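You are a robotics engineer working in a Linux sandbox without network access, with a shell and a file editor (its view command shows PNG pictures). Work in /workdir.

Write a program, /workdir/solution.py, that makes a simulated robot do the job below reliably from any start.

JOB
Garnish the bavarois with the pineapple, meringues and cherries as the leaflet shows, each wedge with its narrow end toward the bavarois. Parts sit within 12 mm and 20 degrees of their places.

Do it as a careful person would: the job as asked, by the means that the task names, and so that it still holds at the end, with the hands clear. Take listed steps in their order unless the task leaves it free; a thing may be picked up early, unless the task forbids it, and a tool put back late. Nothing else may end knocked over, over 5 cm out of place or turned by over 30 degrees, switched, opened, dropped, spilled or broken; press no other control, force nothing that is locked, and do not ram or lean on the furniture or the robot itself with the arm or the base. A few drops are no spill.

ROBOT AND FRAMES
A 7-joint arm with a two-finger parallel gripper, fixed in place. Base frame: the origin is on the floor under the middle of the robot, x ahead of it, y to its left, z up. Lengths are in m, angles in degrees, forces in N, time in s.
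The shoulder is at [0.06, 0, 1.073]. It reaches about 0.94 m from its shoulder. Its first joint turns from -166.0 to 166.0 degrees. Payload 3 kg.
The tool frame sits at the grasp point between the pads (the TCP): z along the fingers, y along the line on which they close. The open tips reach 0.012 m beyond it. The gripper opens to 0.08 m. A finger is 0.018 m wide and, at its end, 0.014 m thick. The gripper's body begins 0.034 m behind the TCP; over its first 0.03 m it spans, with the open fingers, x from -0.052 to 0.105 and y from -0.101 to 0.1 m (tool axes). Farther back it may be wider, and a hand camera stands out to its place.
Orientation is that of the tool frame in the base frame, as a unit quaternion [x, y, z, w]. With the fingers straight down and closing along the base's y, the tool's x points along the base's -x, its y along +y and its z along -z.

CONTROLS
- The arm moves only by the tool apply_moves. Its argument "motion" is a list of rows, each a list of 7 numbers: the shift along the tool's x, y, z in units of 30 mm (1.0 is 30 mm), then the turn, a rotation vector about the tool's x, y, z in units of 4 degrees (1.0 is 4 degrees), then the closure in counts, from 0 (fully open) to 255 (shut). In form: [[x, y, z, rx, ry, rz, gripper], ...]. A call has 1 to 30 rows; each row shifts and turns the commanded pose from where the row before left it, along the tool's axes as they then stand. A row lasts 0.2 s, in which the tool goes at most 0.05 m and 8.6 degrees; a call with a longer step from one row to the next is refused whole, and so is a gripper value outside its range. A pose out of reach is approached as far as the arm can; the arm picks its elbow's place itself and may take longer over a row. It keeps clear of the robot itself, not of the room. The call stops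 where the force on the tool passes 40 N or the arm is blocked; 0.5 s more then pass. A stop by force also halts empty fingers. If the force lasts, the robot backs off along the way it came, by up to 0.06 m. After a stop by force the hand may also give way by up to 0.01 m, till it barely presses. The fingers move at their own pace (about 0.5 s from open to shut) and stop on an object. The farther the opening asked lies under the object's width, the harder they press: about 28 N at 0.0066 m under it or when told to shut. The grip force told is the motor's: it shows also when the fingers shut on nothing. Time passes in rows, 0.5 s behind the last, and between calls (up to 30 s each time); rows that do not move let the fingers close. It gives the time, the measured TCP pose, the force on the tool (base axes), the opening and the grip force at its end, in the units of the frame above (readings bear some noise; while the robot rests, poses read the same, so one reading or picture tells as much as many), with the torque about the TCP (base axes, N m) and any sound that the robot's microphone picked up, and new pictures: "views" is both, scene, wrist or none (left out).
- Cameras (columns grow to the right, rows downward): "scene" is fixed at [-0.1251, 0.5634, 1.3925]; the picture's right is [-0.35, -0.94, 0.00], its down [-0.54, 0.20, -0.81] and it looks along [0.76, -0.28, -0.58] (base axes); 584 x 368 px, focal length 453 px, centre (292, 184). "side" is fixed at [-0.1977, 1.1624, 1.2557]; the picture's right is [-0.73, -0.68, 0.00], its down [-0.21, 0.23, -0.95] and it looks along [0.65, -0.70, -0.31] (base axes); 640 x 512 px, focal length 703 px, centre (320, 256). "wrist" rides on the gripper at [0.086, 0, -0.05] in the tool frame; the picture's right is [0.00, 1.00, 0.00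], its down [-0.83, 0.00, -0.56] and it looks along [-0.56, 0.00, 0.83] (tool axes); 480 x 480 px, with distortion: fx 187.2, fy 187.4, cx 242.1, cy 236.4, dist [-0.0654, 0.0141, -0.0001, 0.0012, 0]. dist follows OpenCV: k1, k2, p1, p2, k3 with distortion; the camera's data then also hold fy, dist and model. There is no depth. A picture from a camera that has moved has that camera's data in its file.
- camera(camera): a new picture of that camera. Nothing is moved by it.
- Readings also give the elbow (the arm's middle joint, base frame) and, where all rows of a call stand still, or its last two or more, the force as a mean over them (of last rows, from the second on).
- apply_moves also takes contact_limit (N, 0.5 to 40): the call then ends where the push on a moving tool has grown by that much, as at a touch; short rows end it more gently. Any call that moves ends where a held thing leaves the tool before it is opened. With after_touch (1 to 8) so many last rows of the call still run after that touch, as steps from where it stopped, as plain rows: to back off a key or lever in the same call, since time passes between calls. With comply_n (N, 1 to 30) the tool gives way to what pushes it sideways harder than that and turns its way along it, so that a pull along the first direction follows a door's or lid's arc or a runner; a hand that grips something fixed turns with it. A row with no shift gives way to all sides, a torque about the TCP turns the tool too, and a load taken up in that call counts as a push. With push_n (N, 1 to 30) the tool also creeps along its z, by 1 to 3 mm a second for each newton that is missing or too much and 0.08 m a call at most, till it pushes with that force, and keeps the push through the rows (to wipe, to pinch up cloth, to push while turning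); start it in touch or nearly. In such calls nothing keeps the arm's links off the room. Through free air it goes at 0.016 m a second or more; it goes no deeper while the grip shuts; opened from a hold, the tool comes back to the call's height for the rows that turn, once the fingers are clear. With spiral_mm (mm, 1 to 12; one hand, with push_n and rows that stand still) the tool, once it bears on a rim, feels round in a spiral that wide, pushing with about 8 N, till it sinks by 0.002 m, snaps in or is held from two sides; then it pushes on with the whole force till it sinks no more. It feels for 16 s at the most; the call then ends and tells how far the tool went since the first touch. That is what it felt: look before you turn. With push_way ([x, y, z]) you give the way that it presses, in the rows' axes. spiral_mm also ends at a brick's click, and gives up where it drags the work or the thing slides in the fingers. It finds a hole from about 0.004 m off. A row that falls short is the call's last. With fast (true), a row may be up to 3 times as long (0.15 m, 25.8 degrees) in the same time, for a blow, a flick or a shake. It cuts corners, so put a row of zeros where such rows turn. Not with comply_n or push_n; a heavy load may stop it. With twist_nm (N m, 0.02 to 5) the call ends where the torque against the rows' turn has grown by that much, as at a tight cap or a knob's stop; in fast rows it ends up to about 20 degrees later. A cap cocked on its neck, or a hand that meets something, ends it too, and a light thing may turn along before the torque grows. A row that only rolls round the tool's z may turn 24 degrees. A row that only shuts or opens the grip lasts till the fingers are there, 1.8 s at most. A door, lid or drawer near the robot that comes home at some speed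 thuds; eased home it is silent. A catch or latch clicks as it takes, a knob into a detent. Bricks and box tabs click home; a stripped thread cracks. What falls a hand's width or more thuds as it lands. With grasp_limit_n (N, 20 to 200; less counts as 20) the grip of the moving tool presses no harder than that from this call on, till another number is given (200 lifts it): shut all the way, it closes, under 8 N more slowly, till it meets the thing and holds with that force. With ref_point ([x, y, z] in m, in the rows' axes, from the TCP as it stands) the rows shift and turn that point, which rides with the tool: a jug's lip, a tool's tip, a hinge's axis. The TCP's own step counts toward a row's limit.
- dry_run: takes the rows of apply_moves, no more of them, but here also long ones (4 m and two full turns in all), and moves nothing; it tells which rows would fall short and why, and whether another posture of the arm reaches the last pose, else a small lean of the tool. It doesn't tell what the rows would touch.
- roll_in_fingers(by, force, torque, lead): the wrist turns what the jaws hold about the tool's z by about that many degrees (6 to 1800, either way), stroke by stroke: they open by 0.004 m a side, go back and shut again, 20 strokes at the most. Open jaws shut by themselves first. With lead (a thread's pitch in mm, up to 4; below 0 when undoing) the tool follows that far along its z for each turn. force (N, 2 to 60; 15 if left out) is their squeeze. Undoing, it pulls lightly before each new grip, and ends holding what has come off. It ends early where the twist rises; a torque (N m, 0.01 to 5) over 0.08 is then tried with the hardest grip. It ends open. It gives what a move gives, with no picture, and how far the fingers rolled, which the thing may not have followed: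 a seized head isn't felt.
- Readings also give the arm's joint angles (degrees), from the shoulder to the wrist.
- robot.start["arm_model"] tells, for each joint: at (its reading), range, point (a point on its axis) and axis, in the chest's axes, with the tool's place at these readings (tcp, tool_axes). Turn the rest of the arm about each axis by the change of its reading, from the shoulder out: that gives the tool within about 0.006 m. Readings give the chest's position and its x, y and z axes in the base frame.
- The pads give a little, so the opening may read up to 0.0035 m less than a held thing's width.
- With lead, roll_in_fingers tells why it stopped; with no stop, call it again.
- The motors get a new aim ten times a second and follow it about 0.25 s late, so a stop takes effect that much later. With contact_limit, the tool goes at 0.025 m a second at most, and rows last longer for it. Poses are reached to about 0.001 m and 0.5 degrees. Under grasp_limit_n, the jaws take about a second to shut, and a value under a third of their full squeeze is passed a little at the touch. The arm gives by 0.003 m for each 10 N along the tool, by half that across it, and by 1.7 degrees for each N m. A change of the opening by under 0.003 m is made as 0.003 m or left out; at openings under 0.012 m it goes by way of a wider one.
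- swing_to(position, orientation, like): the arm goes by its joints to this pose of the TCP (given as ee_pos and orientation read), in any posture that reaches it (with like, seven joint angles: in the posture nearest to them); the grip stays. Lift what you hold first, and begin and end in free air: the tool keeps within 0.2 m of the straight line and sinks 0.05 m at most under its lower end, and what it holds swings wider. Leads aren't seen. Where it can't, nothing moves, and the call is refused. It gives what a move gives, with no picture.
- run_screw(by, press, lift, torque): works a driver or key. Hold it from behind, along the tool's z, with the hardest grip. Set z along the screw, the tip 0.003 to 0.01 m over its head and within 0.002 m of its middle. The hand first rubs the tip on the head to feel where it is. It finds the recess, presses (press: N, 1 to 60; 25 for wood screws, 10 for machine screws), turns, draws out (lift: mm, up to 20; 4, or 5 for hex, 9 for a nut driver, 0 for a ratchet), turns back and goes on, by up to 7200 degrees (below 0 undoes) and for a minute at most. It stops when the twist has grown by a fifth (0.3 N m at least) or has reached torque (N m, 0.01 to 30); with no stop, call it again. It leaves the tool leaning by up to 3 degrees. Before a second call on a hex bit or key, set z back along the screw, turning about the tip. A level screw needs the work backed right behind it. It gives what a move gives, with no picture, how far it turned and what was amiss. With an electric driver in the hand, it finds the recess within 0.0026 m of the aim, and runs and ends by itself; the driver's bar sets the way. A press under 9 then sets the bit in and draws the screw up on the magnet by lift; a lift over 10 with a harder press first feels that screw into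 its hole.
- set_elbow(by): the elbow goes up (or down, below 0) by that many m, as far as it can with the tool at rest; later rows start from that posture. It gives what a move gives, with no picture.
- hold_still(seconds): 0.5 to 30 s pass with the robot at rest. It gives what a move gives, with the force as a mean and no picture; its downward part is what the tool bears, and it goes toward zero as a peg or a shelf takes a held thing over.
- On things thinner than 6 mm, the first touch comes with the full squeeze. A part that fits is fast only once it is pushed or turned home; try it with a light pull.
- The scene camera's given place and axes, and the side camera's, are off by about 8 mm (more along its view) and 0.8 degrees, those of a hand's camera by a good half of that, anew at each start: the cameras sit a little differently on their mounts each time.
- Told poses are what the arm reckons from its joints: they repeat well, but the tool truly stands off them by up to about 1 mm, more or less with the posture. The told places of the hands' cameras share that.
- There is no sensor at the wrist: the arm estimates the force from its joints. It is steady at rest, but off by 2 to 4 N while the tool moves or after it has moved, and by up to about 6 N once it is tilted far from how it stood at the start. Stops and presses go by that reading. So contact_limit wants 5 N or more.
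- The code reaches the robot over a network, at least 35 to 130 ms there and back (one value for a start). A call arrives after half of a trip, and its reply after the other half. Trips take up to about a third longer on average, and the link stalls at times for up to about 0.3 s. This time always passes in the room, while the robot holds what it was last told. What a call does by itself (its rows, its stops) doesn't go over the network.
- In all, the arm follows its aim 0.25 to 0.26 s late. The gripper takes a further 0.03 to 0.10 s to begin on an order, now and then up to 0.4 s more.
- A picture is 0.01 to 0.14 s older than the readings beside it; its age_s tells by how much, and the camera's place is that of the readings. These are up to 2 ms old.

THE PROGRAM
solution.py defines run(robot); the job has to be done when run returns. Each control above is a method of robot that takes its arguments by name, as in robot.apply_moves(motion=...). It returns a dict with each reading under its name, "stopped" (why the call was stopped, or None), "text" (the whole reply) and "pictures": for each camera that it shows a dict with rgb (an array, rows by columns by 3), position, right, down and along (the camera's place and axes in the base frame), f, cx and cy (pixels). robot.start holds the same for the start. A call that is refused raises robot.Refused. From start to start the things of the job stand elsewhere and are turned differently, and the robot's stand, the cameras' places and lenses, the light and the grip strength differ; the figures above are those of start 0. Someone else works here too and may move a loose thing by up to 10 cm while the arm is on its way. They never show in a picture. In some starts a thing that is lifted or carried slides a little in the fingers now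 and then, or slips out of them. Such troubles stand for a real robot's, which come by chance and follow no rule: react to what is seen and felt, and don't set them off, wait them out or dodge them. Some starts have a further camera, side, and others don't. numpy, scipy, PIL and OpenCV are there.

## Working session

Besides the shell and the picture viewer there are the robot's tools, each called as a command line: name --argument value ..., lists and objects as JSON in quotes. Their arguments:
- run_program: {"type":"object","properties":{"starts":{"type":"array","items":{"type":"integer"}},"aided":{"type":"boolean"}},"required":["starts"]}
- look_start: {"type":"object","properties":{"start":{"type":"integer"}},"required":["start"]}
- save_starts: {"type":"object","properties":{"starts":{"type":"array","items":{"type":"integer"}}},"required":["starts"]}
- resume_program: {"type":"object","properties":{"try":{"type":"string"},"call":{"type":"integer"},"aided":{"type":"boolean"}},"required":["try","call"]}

Start 0 reads:
clock: 0.0
ee_pos: [0.4588, -0.0815, 1.0163]
orientation: [0.0, 1.0, 0.0, 0.0]
ft_force: [0.0, 0.0, 0.0]
torque: [0.0, 0.0, 0.0]
opening: 0.08
grasp_force: 0.2
joint angles: [-8.9, -20.4, -2.6, 148.9, -1.2, 51.5, -10.6]
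elbow: [0.0271, 0.001, 1.398]
chest position: [-0.0001, -0.0001, 1.073]
chest axes: [[1.0, -0.0002, 0.0], [0.0002, 1.0, 0.0], [0.0, 0.0, 1.0]]
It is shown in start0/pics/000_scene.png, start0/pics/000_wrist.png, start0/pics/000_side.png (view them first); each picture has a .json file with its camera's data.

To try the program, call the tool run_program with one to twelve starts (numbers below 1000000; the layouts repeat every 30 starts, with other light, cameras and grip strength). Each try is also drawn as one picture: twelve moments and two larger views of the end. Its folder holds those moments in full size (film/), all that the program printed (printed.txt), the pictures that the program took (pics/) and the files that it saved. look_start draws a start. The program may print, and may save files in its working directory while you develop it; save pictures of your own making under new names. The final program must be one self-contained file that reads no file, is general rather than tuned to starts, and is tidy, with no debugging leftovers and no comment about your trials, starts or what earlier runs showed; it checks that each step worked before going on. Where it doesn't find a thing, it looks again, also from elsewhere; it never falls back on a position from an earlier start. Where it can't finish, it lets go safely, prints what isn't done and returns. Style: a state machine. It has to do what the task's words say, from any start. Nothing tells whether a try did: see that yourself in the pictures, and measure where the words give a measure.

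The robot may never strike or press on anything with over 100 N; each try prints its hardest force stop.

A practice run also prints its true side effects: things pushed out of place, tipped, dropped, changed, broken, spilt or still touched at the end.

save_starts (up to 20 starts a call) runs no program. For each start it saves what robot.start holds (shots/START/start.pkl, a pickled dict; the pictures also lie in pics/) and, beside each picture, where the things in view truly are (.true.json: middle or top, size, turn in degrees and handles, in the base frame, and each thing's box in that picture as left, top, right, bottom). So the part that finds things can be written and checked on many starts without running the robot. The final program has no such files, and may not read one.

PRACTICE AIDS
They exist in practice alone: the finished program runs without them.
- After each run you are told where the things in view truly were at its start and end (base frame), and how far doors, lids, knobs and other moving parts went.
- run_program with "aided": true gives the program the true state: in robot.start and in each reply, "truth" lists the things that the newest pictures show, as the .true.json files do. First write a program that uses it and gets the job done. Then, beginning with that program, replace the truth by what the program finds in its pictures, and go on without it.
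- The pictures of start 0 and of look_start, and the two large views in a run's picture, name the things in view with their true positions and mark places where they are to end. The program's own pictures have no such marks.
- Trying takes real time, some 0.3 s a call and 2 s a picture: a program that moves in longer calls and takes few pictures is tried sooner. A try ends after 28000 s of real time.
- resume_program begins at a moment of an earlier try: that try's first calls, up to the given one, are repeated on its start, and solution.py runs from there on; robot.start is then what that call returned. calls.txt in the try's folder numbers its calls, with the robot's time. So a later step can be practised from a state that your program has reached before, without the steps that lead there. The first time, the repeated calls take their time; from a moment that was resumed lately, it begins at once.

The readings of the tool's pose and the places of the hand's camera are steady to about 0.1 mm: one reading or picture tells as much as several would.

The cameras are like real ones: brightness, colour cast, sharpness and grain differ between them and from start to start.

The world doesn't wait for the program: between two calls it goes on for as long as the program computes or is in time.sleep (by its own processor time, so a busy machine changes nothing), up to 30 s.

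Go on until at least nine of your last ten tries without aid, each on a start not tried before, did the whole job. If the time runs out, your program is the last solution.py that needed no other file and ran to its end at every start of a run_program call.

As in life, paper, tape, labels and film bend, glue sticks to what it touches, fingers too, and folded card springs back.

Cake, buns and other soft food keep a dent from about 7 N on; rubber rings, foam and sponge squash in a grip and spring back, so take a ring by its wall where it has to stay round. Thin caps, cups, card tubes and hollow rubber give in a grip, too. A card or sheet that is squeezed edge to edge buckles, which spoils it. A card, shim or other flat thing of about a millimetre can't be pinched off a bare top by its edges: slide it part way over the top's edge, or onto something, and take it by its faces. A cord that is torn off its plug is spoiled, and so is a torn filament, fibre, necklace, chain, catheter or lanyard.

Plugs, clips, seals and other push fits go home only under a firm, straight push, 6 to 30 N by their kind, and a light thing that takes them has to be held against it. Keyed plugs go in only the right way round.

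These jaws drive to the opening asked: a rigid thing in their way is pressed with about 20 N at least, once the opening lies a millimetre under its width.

```bash
cd /workdir; ls -laR . | head -50; cat start0/pics/*.json; nproc; python3 -V; python3 -c "import cv2, scipy, numpy; print(cv2.__version__, scipy.__version__, numpy.__version__)"
```

```text
.:
total 16
drwxr-xr-x  4 agent agent 4096 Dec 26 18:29 .
drwxr-xr-x 22 root  root  4096 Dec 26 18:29 ..
drwxr-xr-x  2 agent agent 4096 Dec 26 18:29 pics
drwxr-xr-x  3 agent agent 4096 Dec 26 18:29 start0

./pics:
total 8
drwxr-xr-x 2 agent agent 4096 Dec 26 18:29 .
drwxr-xr-x 4 agent agent 4096 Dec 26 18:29 ..

./start0:
total 12
drwxr-xr-x 3 agent agent 4096 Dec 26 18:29 .
drwxr-xr-x 4 agent agent 4096 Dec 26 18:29 ..
drwxr-xr-x 2 agent agent 4096 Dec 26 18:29 pics

./start0/pics:
total 1124
drwxr-xr-x 2 agent agent   4096 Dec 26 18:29 .
drwxr-xr-x 3 agent agent   4096 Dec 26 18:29 ..
-rw-r--r-- 1 agent agent    199 Jan  1  1970 000_scene.json
-rw-r--r-- 1 agent agent 314261 Jan  1  1970 000_scene.png
-rw-r--r-- 1 agent agent    200 Jan  1  1970 000_side.json
-rw-r--r-- 1 agent agent 501513 Jan  1  1970 000_side.png
-rw-r--r-- 1 agent agent    274 Jan  1  1970 000_wrist.json
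-rw-r--r-- 1 agent agent 307916 Jan  1  1970 000_wrist.png
{"position": [-0.1251, 0.5634, 1.3925], "right": [-0.3499, -0.9368, 0.0], "down": [-0.5449, 0.2035, -0.8134], "along": [0.762, -0.2846, -0.5817], "f": 453.0, "cx": 292.0, "cy": 184.0, "age_s": 0.091}{"position": [-0.1977, 1.1624, 1.2557], "right": [-0.7347, -0.6784, 0.0], "down": [-0.2091, 0.2265, -0.9513], "along": [0.6454, -0.6989, -0.3082], "f": 703.4, "cx": 320.0, "cy": 256.0, "age_s": 0.066}{"position": [0.3721, -0.0814, 1.0665], "right": [-0.0017, 1.0, 0.0006], "down": [0.8275, 0.0011, 0.5616], "along": [0.5616, 0.0014, -0.8275], "f": 187.2, "cx": 242.1, "cy": 236.4, "fy": 187.4, "dist": [-0.0654, 0.0141, -0.0001, 0.0012, 0], "model": "radial", "age_s": 0.05}2
Python 3.13.15
4.12.0 1.16.1 2.3.5
```

View /workdir/start0/pics/000_scene.png

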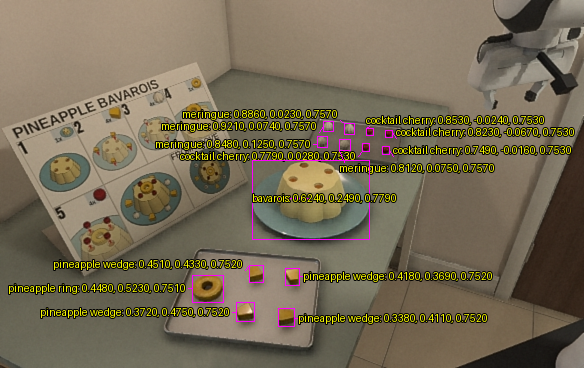

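View /workdir/start0/pics/000_wrist.png

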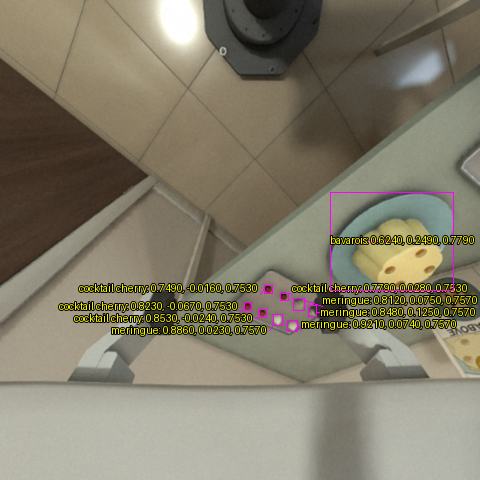

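View /workdir/start0/pics/000_side.png

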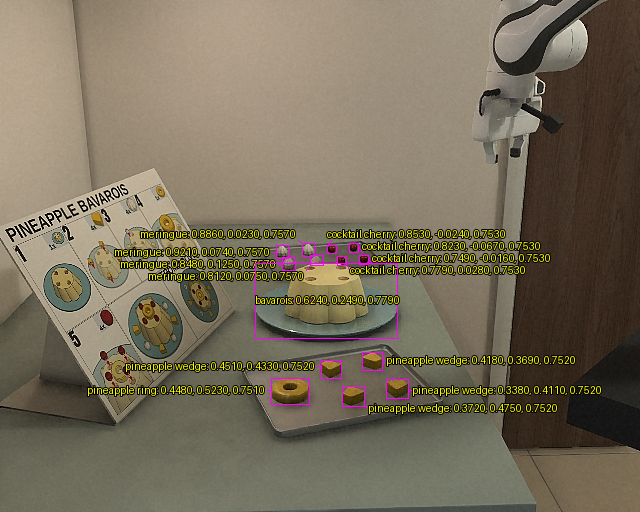

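save_starts --starts '[0,1,2,3,4,5,6,7,8,9,10,11,12,13,14,15,16,17,18,19]'

```text
shots/0: start.pkl, pics/000_scene.true.json, pics/000_wrist.true.json, pics/000_side.true.json
shots/1: start.pkl, pics/000_scene.true.json, pics/000_wrist.true.json, pics/000_side.true.json
shots/2: start.pkl, pics/000_scene.true.json, pics/000_wrist.true.json, pics/000_side.true.json
shots/3: start.pkl, pics/000_scene.true.json, pics/000_wrist.true.json, pics/000_side.true.json
shots/4: start.pkl, pics/000_scene.true.json, pics/000_wrist.true.json, pics/000_side.true.json
shots/5: start.pkl, pics/000_scene.true.json, pics/000_wrist.true.json, pics/000_side.true.json
shots/6: start.pkl, pics/000_scene.true.json, pics/000_wrist.true.json, pics/000_side.true.json
shots/7: start.pkl, pics/000_scene.true.json, pics/000_wrist.true.json, pics/000_side.true.json
shots/8: start.pkl, pics/000_scene.true.json, pics/000_wrist.true.json, pics/000_side.true.json
shots/9: start.pkl, pics/000_scene.true.json, pics/000_wrist.true.json, pics/000_side.true.json
shots/10: start.pkl, pics/000_scene.true.json, pics/000_wrist.true.json, pics/000_side.true.json
shots/11: start.pkl, pics/000_scene.true.json, pics/000_wrist.true.json, pics/000_side.true.json
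shots/12: start.pkl, pics/000_scene.true.json, pics/000_wrist.true.json, pics/000_side.true.json
shots/13: start.pkl, pics/000_scene.true.json, pics/000_wrist.true.json, pics/000_side.true.json
shots/14: start.pkl, pics/000_scene.true.json, pics/000_wrist.true.json, pics/000_side.true.json
shots/15: start.pkl, pics/000_scene.true.json, pics/000_wrist.true.json, pics/000_side.true.json
shots/16: start.pkl, pics/000_scene.true.json, pics/000_wrist.true.json, pics/000_side.true.json
shots/17: start.pkl, pics/000_scene.true.json, pics/000_wrist.true.json, pics/000_side.true.json
shots/18: start.pkl, pics/000_scene.true.json, pics/000_wrist.true.json, pics/000_side.true.json
shots/19: start.pkl, pics/000_scene.true.json, pics/000_wrist.true.json, pics/000_side.true.json
```

save_starts --starts '[20,21,22,23,24,25,26,27,28,29]'

```text
shots/20: start.pkl, pics/000_scene.true.json, pics/000_wrist.true.json, pics/000_side.true.json
shots/21: start.pkl, pics/000_scene.true.json, pics/000_wrist.true.json, pics/000_side.true.json
shots/22: start.pkl, pics/000_scene.true.json, pics/000_wrist.true.json, pics/000_side.true.json
shots/23: start.pkl, pics/000_scene.true.json, pics/000_wrist.true.json, pics/000_side.true.json
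shots/24: start.pkl, pics/000_scene.true.json, pics/000_wrist.true.json, pics/000_side.true.json
shots/25: start.pkl, pics/000_scene.true.json, pics/000_wrist.true.json, pics/000_side.true.json
shots/26: start.pkl, pics/000_scene.true.json, pics/000_wrist.true.json, pics/000_side.true.json
shots/27: start.pkl, pics/000_scene.true.json, pics/000_wrist.true.json, pics/000_side.true.json
shots/28: start.pkl, pics/000_scene.true.json, pics/000_wrist.true.json, pics/000_side.true.json
shots/29: start.pkl, pics/000_scene.true.json, pics/000_wrist.true.json, pics/000_side.true.json
```

```bash
cd /workdir; ls shots/0 shots/0/pics; cat shots/0/pics/000_scene.true.json; python3 -c "
import pickle
d=pickle.load(open('shots/0/start.pkl','rb'))
for k,v in d.items():
    if k=='pictures':
        for c,p in v.items(): print(c,{a:(b if a!='rgb' else b.shape) for a,b in p.items()})
    else: print(k,repr(v))
"
```

```text
shots/0:
pics
start.pkl

shots/0/pics:
000_scene.json
000_scene.png
000_scene.true.json
000_side.json
000_side.png
000_side.true.json
000_wrist.json
000_wrist.png
000_wrist.true.json
{"time_s": 0.0, "things": [{"name": "pineapple ring", "centre": [0.448, 0.523, 0.751], "size": [0.054, 0.051, 0.015], "yaw": -28.0, "tilt": 0, "foot_top_z": [0.744, 0.759], "box": [192, 275, 223, 302]}, {"name": "pineapple wedge", "centre": [0.418, 0.369, 0.752], "size": [0.026, 0.027, 0.016], "yaw": -8.0, "tilt": 0, "foot_top_z": [0.744, 0.76], "box": [285, 268, 299, 285]}, {"name": "meringue", "centre": [0.921, 0.074, 0.757], "size": [0.028, 0.027, 0.027], "yaw": -35.0, "tilt": 0, "foot_top_z": [0.744, 0.771], "box": [323, 121, 333, 131]}, {"name": "cocktail cherry", "centre": [0.853, -0.024, 0.753], "size": [0.02, 0.02, 0.018], "yaw": -35.0, "tilt": 0, "foot_top_z": [0.744, 0.761], "box":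 [366, 128, 373, 135]}, {"name": "pineapple wedge", "centre": [0.338, 0.411, 0.752], "size": [0.026, 0.027, 0.016], "yaw": 72.0, "tilt": 0, "foot_top_z": [0.744, 0.76], "box": [278, 308, 294, 326]}, {"name": "meringue", "centre": [0.848, 0.125, 0.757], "size": [0.028, 0.027, 0.027], "yaw": -35.0, "tilt": 0, "foot_top_z": [0.744, 0.771], "box": [317, 136, 327, 147]}, {"name": "cocktail cherry", "centre": [0.779, 0.028, 0.753], "size": [0.02, 0.02, 0.018], "yaw": -35.0, "tilt": 0, "foot_top_z": [0.744, 0.761], "box": [362, 143, 369, 151]}, {"name": "pineapple wedge", "centre": [0.451, 0.433, 0.752], "size": [0.026, 0.027, 0.016], "yaw": 177.0, "tilt": 0, "foot_top_z": [0.744, 0.76], "box": [249, 265, 263, 282]}, {"name": "meringue", "centre": [0.886, 0.023, 0.757], "size": [0.028, 0.027, 0.027], "yaw": -35.0, "tilt": 0, "foot_top_z": [0.744, 0.771], "box": [344, 123, 354, 134]}, {"name": "cocktail cherry", "centre": [0.823, -0.067, 0.753], "size": [0.02, 0.02, 0.018], "yaw": -35.0, "tilt": 0, "foot_top_z": [0.744, 0.761], "box": [385, 130, 392, 137]}, {"name": "pineapple wedge", "centre": [0.372, 0.475, 0.752], "size": [0.026, 0.027, 0.016], "yaw": -88.0, "tilt": 0, "foot_top_z": [0.744, 0.76], "box": [236, 302, 254, 321]}, {"name": "meringue", "centre": [0.812, 0.075, 0.757], "size": [0.028, 0.027, 0.027], "yaw": -35.0, "tilt": 0, "foot_top_z": [0.744, 0.771], "box": [339, 139, 350, 150]}, {"name": "cocktail cherry", "centre": [0.749, -0.016, 0.753], "size": [0.02, 0.02, 0.018], "yaw": -35.0, "tilt": 0, "foot_top_z": [0.744, 0.761], "box": [382, 146, 389, 154]}, {"name": "bavarois", "centre": [0.624, 0.249, 0.779], "size": [0.264, 0.264, 0.078], "yaw": -45.0, "tilt": 0, "foot_top_z": [0.74, 0.818], "box": [252, 160, 369, 239]}]}stopped None
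text 'clock: 0.0\nee_pos: [0.4588, -0.0815, 1.0163]\norientation: [0.0, 1.0, 0.0, 0.0]\nft_force: [0.0, 0.0, 0.0]\ntorque: [0.0, 0.0, 0.0]\nopening: 0.08\ngrasp_force: 0.2\njoint angles: [-8.9, -20.4, -2.6, 148.9, -1.2, 51.5, -10.6]\nelbow: [0.0271, 0.001, 1.398]\nchest position: [-0.0001, -0.0001, 1.073]\nchest axes: [[1.0, -0.0002, 0.0], [0.0002, 1.0, 0.0], [0.0, 0.0, 1.0]]'
clock 0.0
ee_pos [0.4588, -0.0815, 1.0163]
orientation [0.0, 1.0, 0.0, 0.0]
ft_force [0.0, 0.0, 0.0]
torque [0.0, 0.0, 0.0]
opening 0.08
grasp_force 0.2
joint angles [-8.9, -20.4, -2.6, 148.9, -1.2, 51.5, -10.6]
elbow [0.0271, 0.001, 1.398]
chest position [-0.0001, -0.0001, 1.073]
chest axes [[1.0, -0.0002, 0.0], [0.0002, 1.0, 0.0], [0.0, 0.0, 1.0]]
scene {'position': array([-0.1251,  0.5634,  1.3925]), 'right': array([-0.3499, -0.9368,  0.    ]), 'down': array([-0.5449,  0.2035, -0.8134]), 'along': array([ 0.762 , -0.2846, -0.5817]), 'f': 453.0, 'cx': 292.0, 'cy': 184.0, 'age_s': 0.091, 'rgb': (368, 584, 3)}
wrist {'position': array([ 0.3721, -0.0814,  1.0665]), 'right': array([-1.7e-03,  1.0e+00,  6.0e-04]), 'down': array([0.8275, 0.0011, 0.5616]), 'along': array([ 0.5616,  0.0014, -0.8275]), 'f': 187.2, 'cx': 242.1, 'cy': 236.4, 'fy': 187.4, 'dist': array([-0.0654,  0.0141, -0.0001,  0.0012,  0.    ]), 'model': 'radial', 'age_s': 0.05, 'rgb': (480, 480, 3)}
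side {'position': array([-0.1977,  1.1624,  1.2557]), 'right': array([-0.7347, -0.6784,  0.    ]), 'down': array([-0.2091,  0.2265, -0.9513]), 'along': array([ 0.6454, -0.6989, -0.3082]), 'f': 703.4, 'cx': 320.0, 'cy': 256.0, 'age_s': 0.066, 'rgb': (512, 640, 3)}
arm_model {'at': [-8.89, -20.38, -2.62, 148.89, -1.2, 51.47, -10.59], 'range': [[-164.0, 164.0], [-99.0, 99.0], [-164.0, 164.0], [6.0, 174.0], [-164.0, 164.0], [-33.0, 179.0], [-209.0, 119.0]], 'point': [[0.06, 0.0, 0.0], [0.06, 0.0, 0.0], [-0.0487, 0.017, 0.2962], [0.027, 0.0013, 0.3249], [0.3725, -0.0651, 0.1503], [0.3725, -0.0651, 0.1503], [0.459, -0.0814, 0.0433]], 'axis': [[0.0, 0.0, 1.0], [0.1545, 0.988, 0.0], [-0.344, 0.0538, 0.9374], [0.1967, 0.9803, 0.0159], [0.769, -0.1442, -0.6228], [0.1839, 0.9829, -0.0004], [0.0001, -0.0004, -1.0]], 'slides': [False, False, False, False, False, False, False], 'tcp': [0.459, -0.0814, -0.0567], 'tool_axes': [[-1.0, 0.0001, -0.0001], [0.0001, 1.0, -0.0004], [0.0001, -0.0004, -1.0]]}
```

```bash
cd /workdir; mkdir -p w; cat > w/mont.py <<'E'
import pickle,cv2,numpy as np,sys
def mont(ims,n):
    h=max(i.shape[0] for i in ims); w=max(i.shape[1] for i in ims)
    r=(len(ims)+n-1)//n
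    M=np.zeros((r*h,n*w,3),np.uint8)
    for k,i in enumerate(ims):
        M[k//n*h:k//n*h+i.shape[0],k%n*w:k%n*w+i.shape[1]]=i
    return M
if __name__=='__main__':
  for g in range(3):
    ims=[]
    for s in range(g*10,g*10+10):
        d=pickle.load(open(f'shots/{s}/start.pkl','rb'))
        im=d['pictures']['scene']['rgb'][:,:,::-1].copy()
        cv2.putText(im,str(s),(5,20),0,0.7,(0,255,0),2)
        ims.append(im)
        print(s,d['ee_pos'],d['orientation'],list(d['pictures']),im.shape,d['pictures']['scene']['position'],d['pictures']['scene']['f'],d['pictures']['wrist']['f'],d['pictures']['wrist']['rgb'].shape,d['chest position'])
    cv2.imwrite(f'w/scene{g}.png',mont(ims,3))
E
python3 w/mont.py
```

```text
0 [0.4588, -0.0815, 1.0163] [0.0, 1.0, 0.0, 0.0] ['scene', 'wrist', 'side'] (368, 584, 3) [-0.1251  0.5634  1.3925] 453.0 187.2 (480, 480, 3) [-0.0001, -0.0001, 1.073]
1 [0.2216, 0.4936, 1.0763] [0.001, 1.0, 0.0, 0.0] ['scene', 'wrist', 'side'] (368, 584, 3) [0.7166 0.1063 1.6715] 441.4 187.2 (480, 480, 3) [-0.0, -0.0, 1.0729]
2 [0.3677, -0.2658, 1.0309] [0.001, 1.0, 0.001, 0.0] ['scene', 'wrist', 'side'] (368, 584, 3) [0.1043 0.1155 1.7887] 503.8 187.2 (480, 480, 3) [-0.0, -0.0001, 1.0729]
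3 [0.3883, 0.334, 1.0315] [-0.003, 1.0, 0.0, 0.0] ['scene', 'wrist', 'side'] (368, 584, 3) [0.4394 0.5332 2.2264] 505.5 187.2 (480, 480, 3) [-0.0001, -0.0, 1.0728]
4 [0.4849, 0.0271, 1.0393] [0.0, 1.0, 0.0, 0.001] ['scene', 'wrist', 'side'] (368, 584, 3) [ 0.7045 -0.0642  1.7059] 459.0 187.2 (480, 480, 3) [-0.0001, -0.0, 1.0731]
5 [0.2589, 0.4089, 1.0696] [0.0, 1.0, 0.0, 0.0] ['scene', 'wrist', 'side'] (368, 584, 3) [0.7599 0.6866 1.6523] 378.3 187.2 (480, 480, 3) [-0.0, 0.0, 1.0729]
6 [0.3526, -0.184, 1.0989] [0.0, 1.0, 0.0, 0.0] ['scene', 'wrist', 'side'] (368, 584, 3) [0.0994 0.3426 1.4476] 477.4 187.2 (480, 480, 3) [0.0001, 0.0001, 1.0729]
7 [0.4142, 0.2535, 1.0389] [0.0, 1.0, 0.0, 0.0] ['scene', 'wrist', 'side'] (368, 584, 3) [0.2237 0.6206 1.8869] 499.3 187.2 (480, 480, 3) [0.0001, 0.0, 1.0731]
8 [0.4479, -0.0006, 1.0443] [0.0, 1.0, 0.0, 0.0] ['scene', 'wrist', 'side'] (368, 584, 3) [0.3363 0.0718 1.7761] 505.5 187.2 (480, 480, 3) [0.0002, -0.0, 1.073]
9 [0.4581, -0.212, 1.0791] [0.001, 1.0, 0.001, -0.002] ['scene', 'wrist', 'side'] (368, 584, 3) [0.2995 0.0664 1.7896] 499.0 187.2 (480, 480, 3) [-0.0, 0.0002, 1.073]
10 [0.4055, 0.3802, 1.0971] [0.0, 1.0, 0.0, 0.0] ['scene', 'wrist', 'side'] (368, 584, 3) [-0.3329  0.3614  1.4855] 441.2 187.2 (480, 480, 3) [0.0002, 0.0, 1.0729]
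11 [0.4685, 0.1253, 1.0568] [0.0, 1.0, 0.0, 0.0] ['scene', 'wrist', 'side'] (368, 584, 3) [0.3802 0.114  1.7921] 505.5 187.2 (480, 480, 3) [0.0, -0.0001, 1.073]
12 [0.5219, 0.0901, 1.0118] [-0.001, 1.0, 0.0, -0.001] ['scene', 'wrist', 'side'] (368, 584, 3) [0.8592 0.0162 1.6109] 413.9 187.2 (480, 480, 3) [-0.0, 0.0001, 1.073]
13 [0.4105, 0.2584, 1.0124] [0.0, 1.0, 0.0, 0.0] ['scene', 'wrist', 'side'] (368, 584, 3) [-0.4425  0.3733  1.3686] 437.1 187.2 (480, 480, 3) [0.0001, 0.0, 1.0729]
14 [0.2622, 0.3651, 1.015] [0.0, 1.0, -0.001, -0.001] ['scene', 'wrist', 'side'] (368, 584, 3) [ 0.8468 -0.2335  1.4573] 505.5 187.2 (480, 480, 3) [0.0, 0.0002, 1.073]
15 [0.401, 0.2066, 1.035] [0.001, 1.0, 0.0, 0.0] ['scene', 'wrist', 'side'] (368, 584, 3) [-0.1279  0.6323  1.4293] 464.8 187.2 (480, 480, 3) [-0.0, -0.0001, 1.073]
16 [0.4466, 0.2045, 1.0083] [0.0, 1.0, 0.0, 0.0] ['scene', 'wrist', 'side'] (368, 584, 3) [-0.1399  0.7002  1.4163] 465.3 187.2 (480, 480, 3) [-0.0001, 0.0001, 1.0731]
17 [0.5093, 0.053, 1.1042] [-0.001, 1.0, -0.001, 0.0] ['scene', 'wrist', 'side'] (368, 584, 3) [0.6764 0.017  1.6517] 408.3 187.2 (480, 480, 3) [-0.0, -0.0, 1.073]
18 [0.442, -0.2359, 1.0308] [0.0, 1.0, 0.001, 0.0] ['scene', 'wrist', 'side'] (368, 584, 3) [-0.0714  0.3973  1.5663] 417.3 187.2 (480, 480, 3) [0.0001, -0.0001, 1.0729]
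19 [0.149, 0.3528, 1.0601] [0.001, 1.0, 0.0, 0.0] ['scene', 'wrist', 'side'] (368, 584, 3) [ 0.7195 -0.1113  1.4598] 501.4 187.2 (480, 480, 3) [-0.0002, -0.0001, 1.0729]
20 [0.3659, 0.3187, 1.0536] [0.0, 1.0, 0.0, 0.0] ['scene', 'wrist', 'side'] (368, 584, 3) [-0.3403  0.1711  1.4944] 494.8 187.2 (480, 480, 3) [0.0001, -0.0002, 1.073]
21 [0.2807, 0.4595, 1.0289] [0.0, 1.0, 0.0, 0.0] ['scene', 'wrist', 'side'] (368, 584, 3) [-0.375   0.1793  1.5085] 484.7 187.2 (480, 480, 3) [0.0001, 0.0001, 1.0732]
22 [0.3789, 0.4121, 1.0098] [0.0, 1.0, 0.0, 0.0] ['scene', 'wrist', 'side'] (368, 584, 3) [ 0.8208 -0.1578  1.1413] 505.5 187.2 (480, 480, 3) [-0.0001, -0.0, 1.0732]
23 [0.4304, 0.0614, 1.0622] [0.0, 1.0, 0.0, 0.0] ['scene', 'wrist', 'side'] (368, 584, 3) [0.2892 0.025  1.8001] 456.3 187.2 (480, 480, 3) [0.0, -0.0001, 1.0727]
24 [0.366, 0.3179, 1.0176] [0.002, 1.0, 0.0, 0.0] ['scene', 'wrist', 'side'] (368, 584, 3) [-0.008   0.2492  1.6578] 454.3 187.2 (480, 480, 3) [-0.0002, -0.0001, 1.0728]
25 [0.3647, -0.1702, 1.0251] [0.0, 1.0, 0.0, 0.0] ['scene', 'wrist', 'side'] (368, 584, 3) [-0.0194 -0.7353  1.5117] 444.8 187.2 (480, 480, 3) [0.0001, 0.0002, 1.073]
26 [0.3328, 0.448, 1.0776] [0.0, 1.0, 0.0, 0.0] ['scene', 'wrist', 'side'] (368, 584, 3) [ 0.8188 -0.1367  1.9729] 505.5 187.2 (480, 480, 3) [-0.0, -0.0, 1.0732]
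27 [0.1232, 0.4549, 1.0939] [0.0, 1.0, 0.0, 0.0] ['scene', 'wrist', 'side'] (368, 584, 3) [0.5013 0.6639 1.7593] 472.6 187.2 (480, 480, 3) [0.0001, -0.0003, 1.073]
28 [0.0962, -0.4432, 1.0228] [0.0, 1.0, 0.001, 0.0] ['scene', 'wrist', 'side'] (368, 584, 3) [0.1454 0.3281 1.6075] 431.2 187.2 (480, 480, 3) [-0.0, 0.0, 1.0732]
29 [0.3142, 0.3694, 1.1029] [-0.001, 1.0, -0.001, 0.0] ['scene', 'wrist', 'side'] (368, 584, 3) [-0.2481  0.3754  1.4062] 492.5 187.2 (480, 480, 3) [-0.0002, -0.0001, 1.073]
```

View /workdir/w/scene0.png

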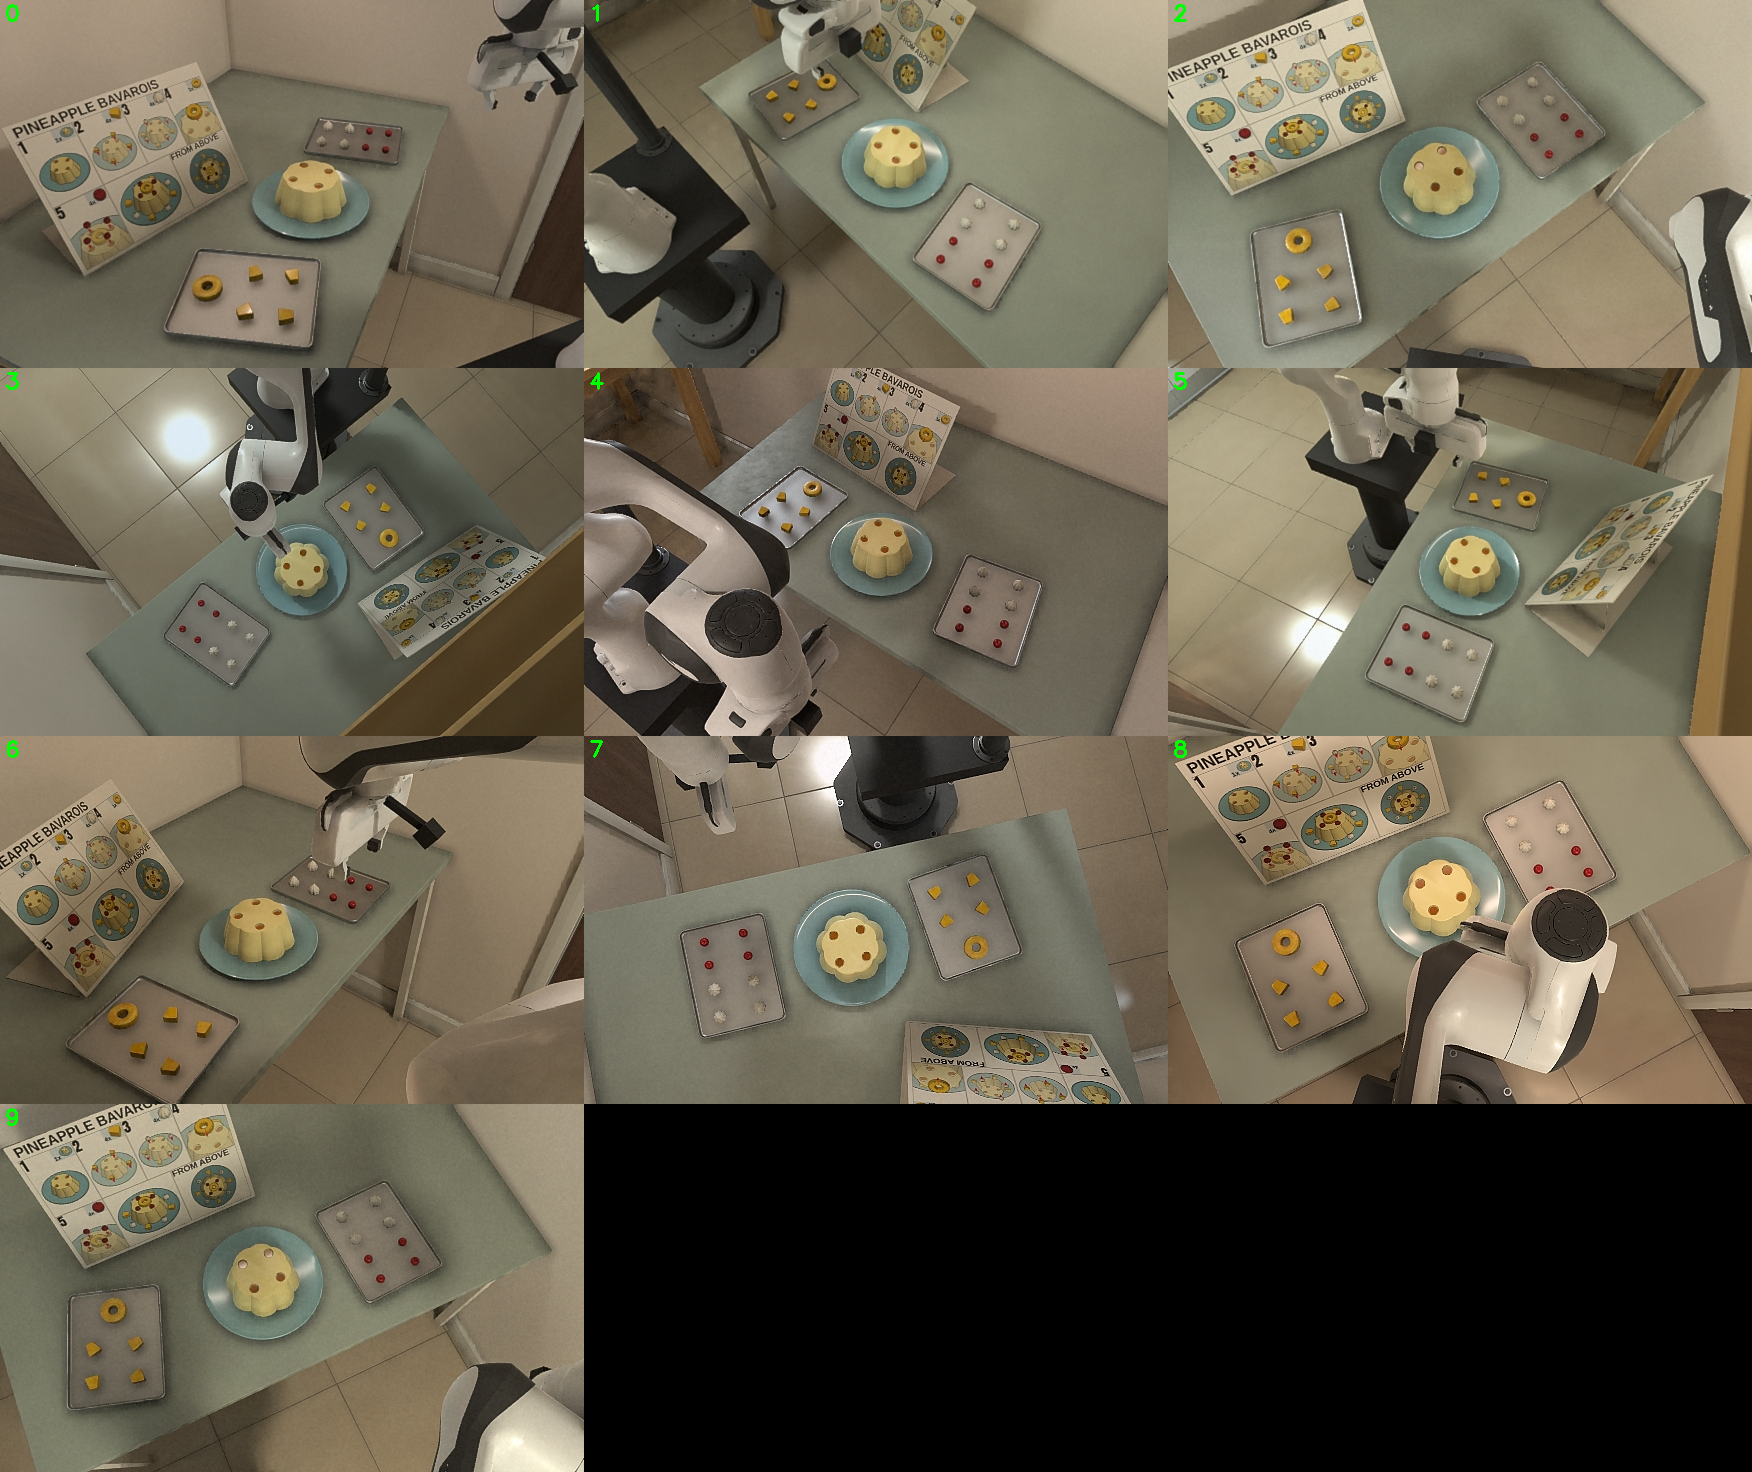

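View /workdir/w/scene1.png

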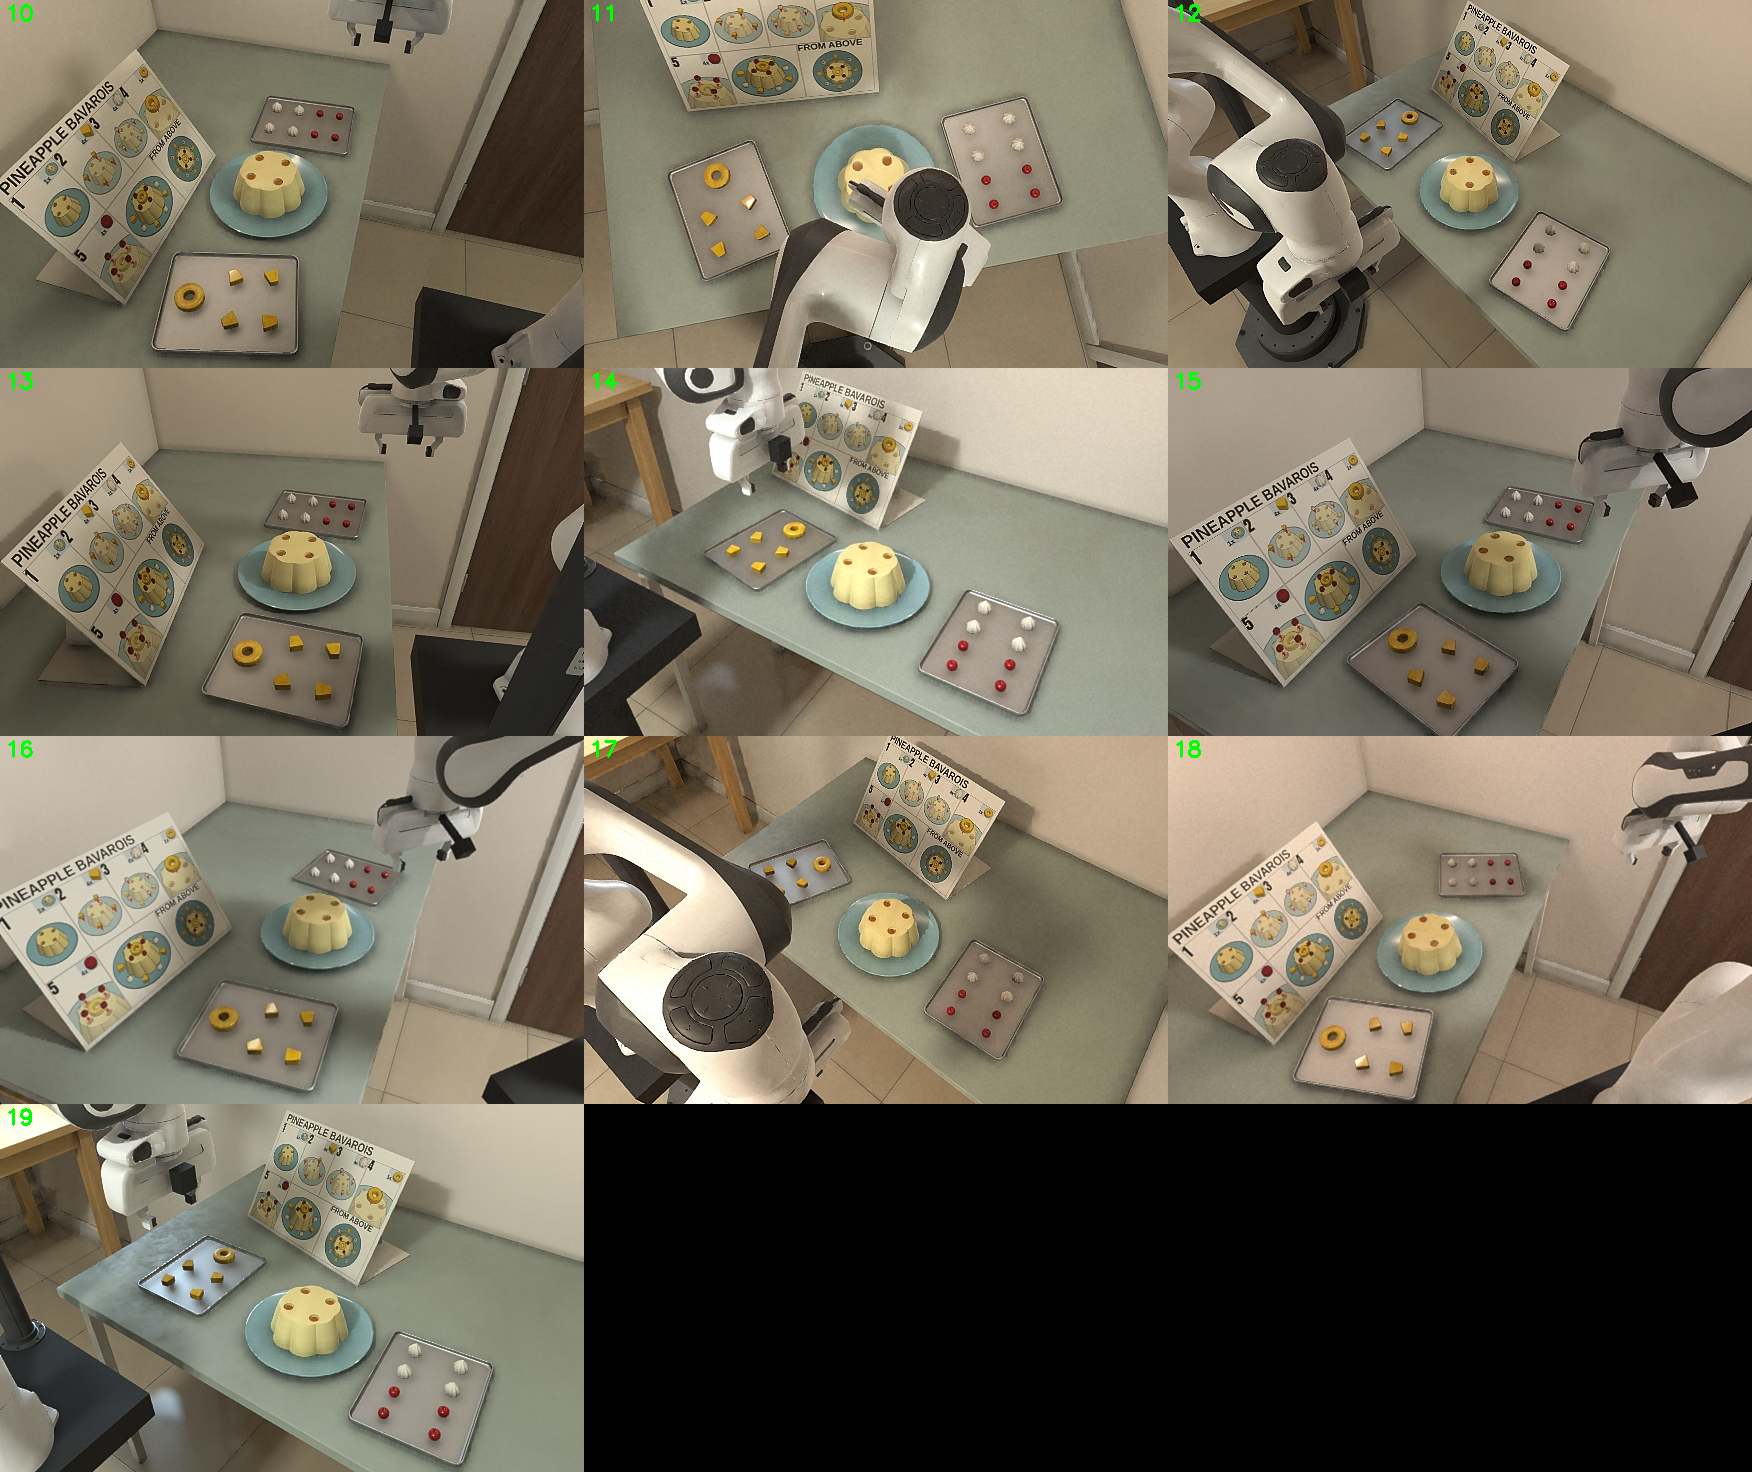

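View /workdir/w/scene2.png

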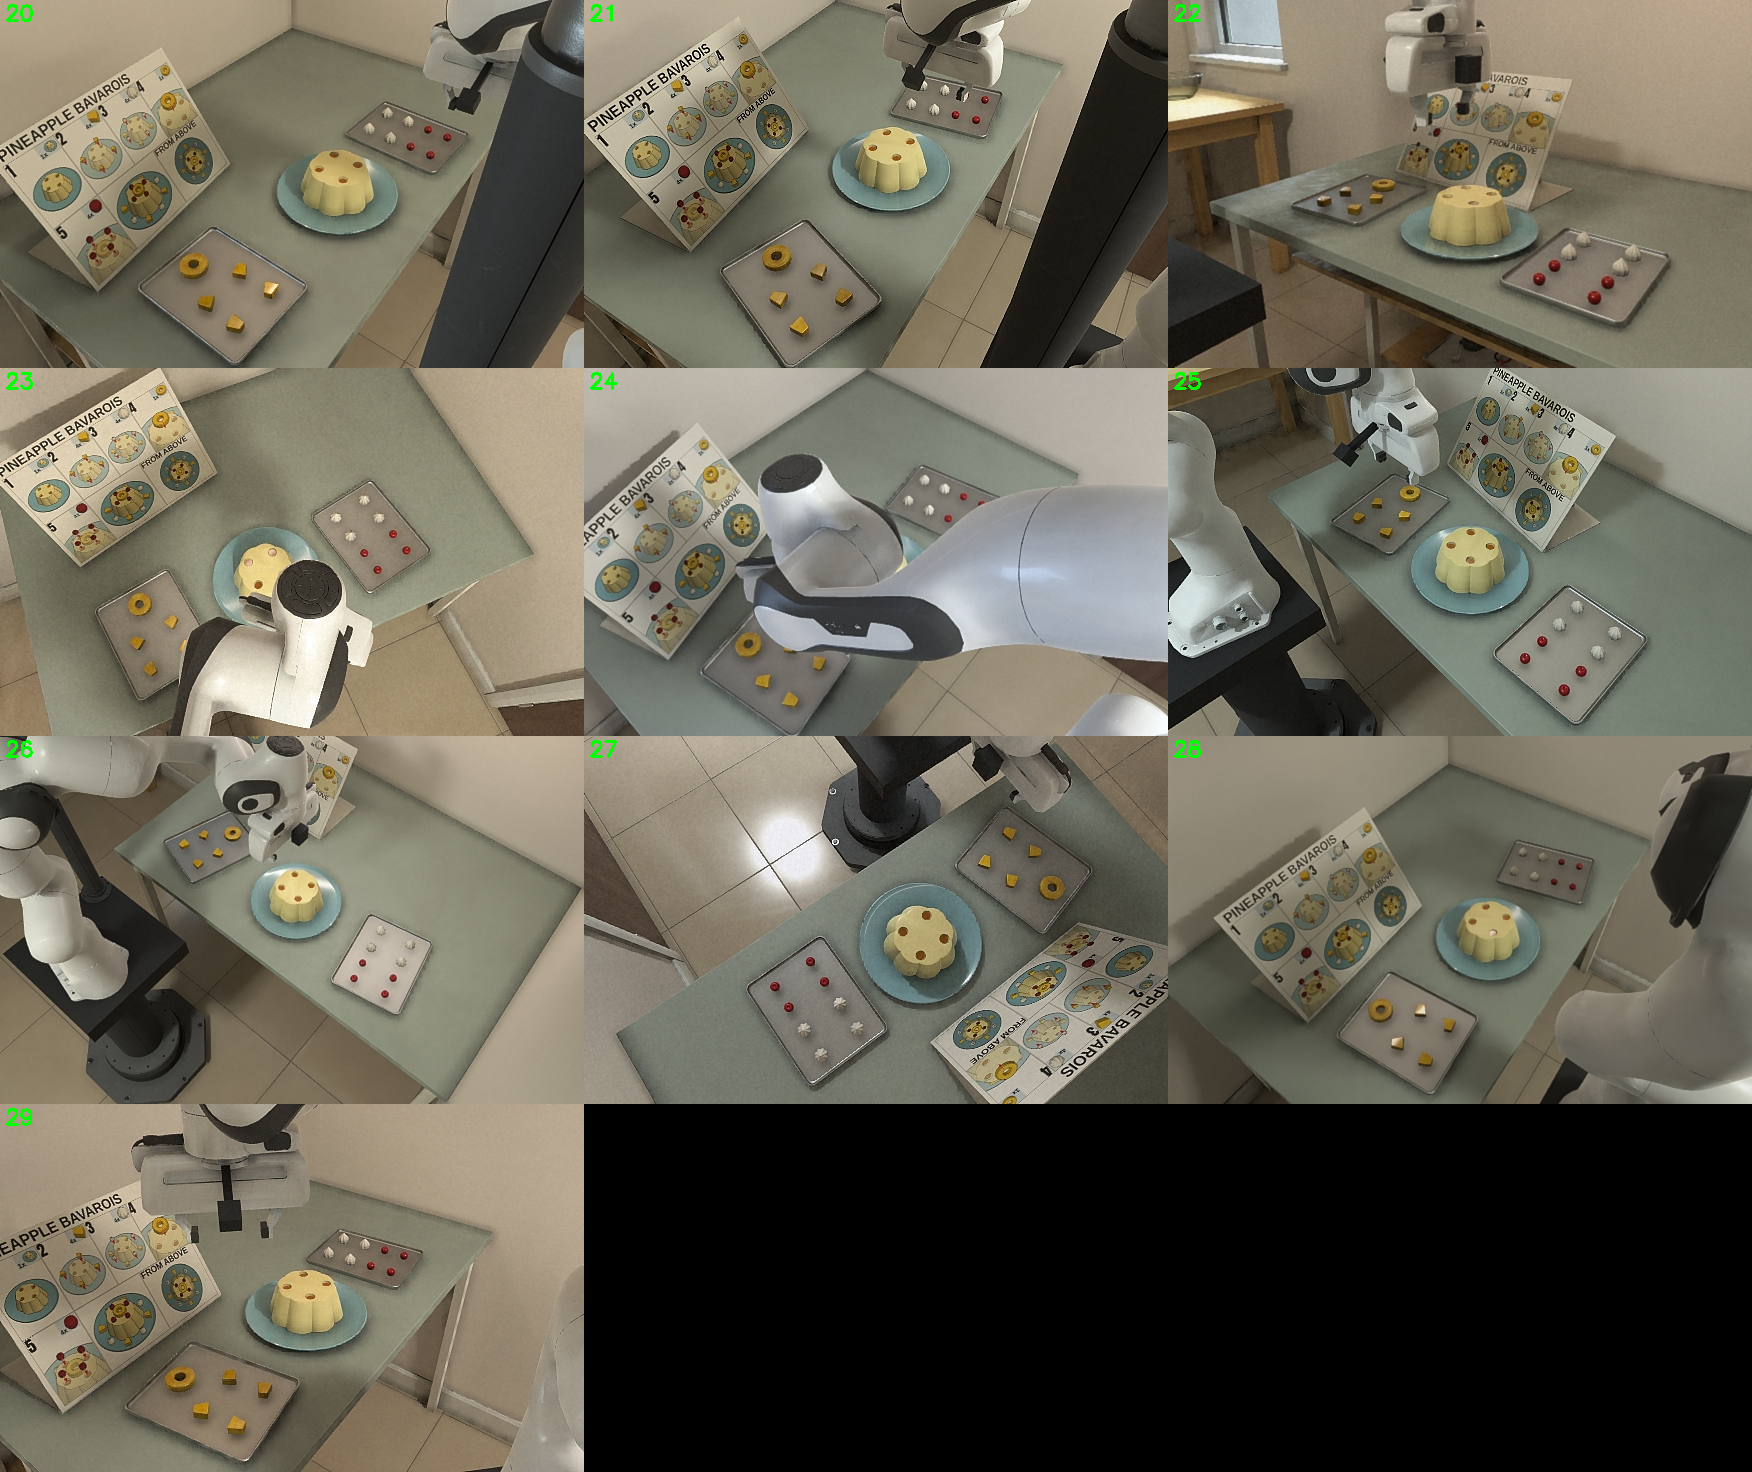

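```bash
cd /workdir; cat > w/tr.py <<'E'
import json,glob,numpy as np
def truth(s):
    T={}
    for f in glob.glob(f'/workdir/shots/{s}/pics/*.true.json'):
        for t in json.load(open(f))['things']:
            T[(t['name'],tuple(t['centre']))]=t
    return list(T.values())
if __name__=='__main__':
  for s in range(30):
    T=truth(s)
    b=[t for t in T if t['name']=='bavarois'][0]
    r=[np.hypot(t['centre'][0]-.06,t['centre'][1]) for t in T]
    print(s,len(T),b['centre'],b['size'],b['yaw'],b['foot_top_z'],'reach %.2f %.2f'%(min(r),max(r)), set((t['name'][-6:],tuple(t['size'])) for t in T if t is not b))
E
python3 w/tr.py
```

```text
0 14 [0.624, 0.249, 0.779] [0.264, 0.264, 0.078] -45.0 [0.74, 0.818] reach 0.50 0.86 {('ringue', (0.028, 0.027, 0.027)), ('e ring', (0.054, 0.051, 0.015)), (' wedge', (0.026, 0.027, 0.016)), ('cherry', (0.02, 0.02, 0.018))}
1 15 [0.315, 0.568, 0.779] [0.264, 0.264, 0.078] 0.0 [0.74, 0.818] reach 0.47 0.85 {('ringue', (0.028, 0.027, 0.027)), ('e ring', (0.054, 0.051, 0.015)), (' wedge', (0.026, 0.027, 0.016)), ('g tray', (0.2, 0.25, 0.012)), ('cherry', (0.02, 0.02, 0.018))}Traceback (most recent call last):
  File "/workdir/w/tr.py", line 11, in <module>
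    b=[t for t in T if t['name']=='bavarois'][0]
      ~~~~~~~~~~~~~~~~~~~~~~~~~~~~~~~~~~~~~~~^^^
IndexError: list index out of range
```

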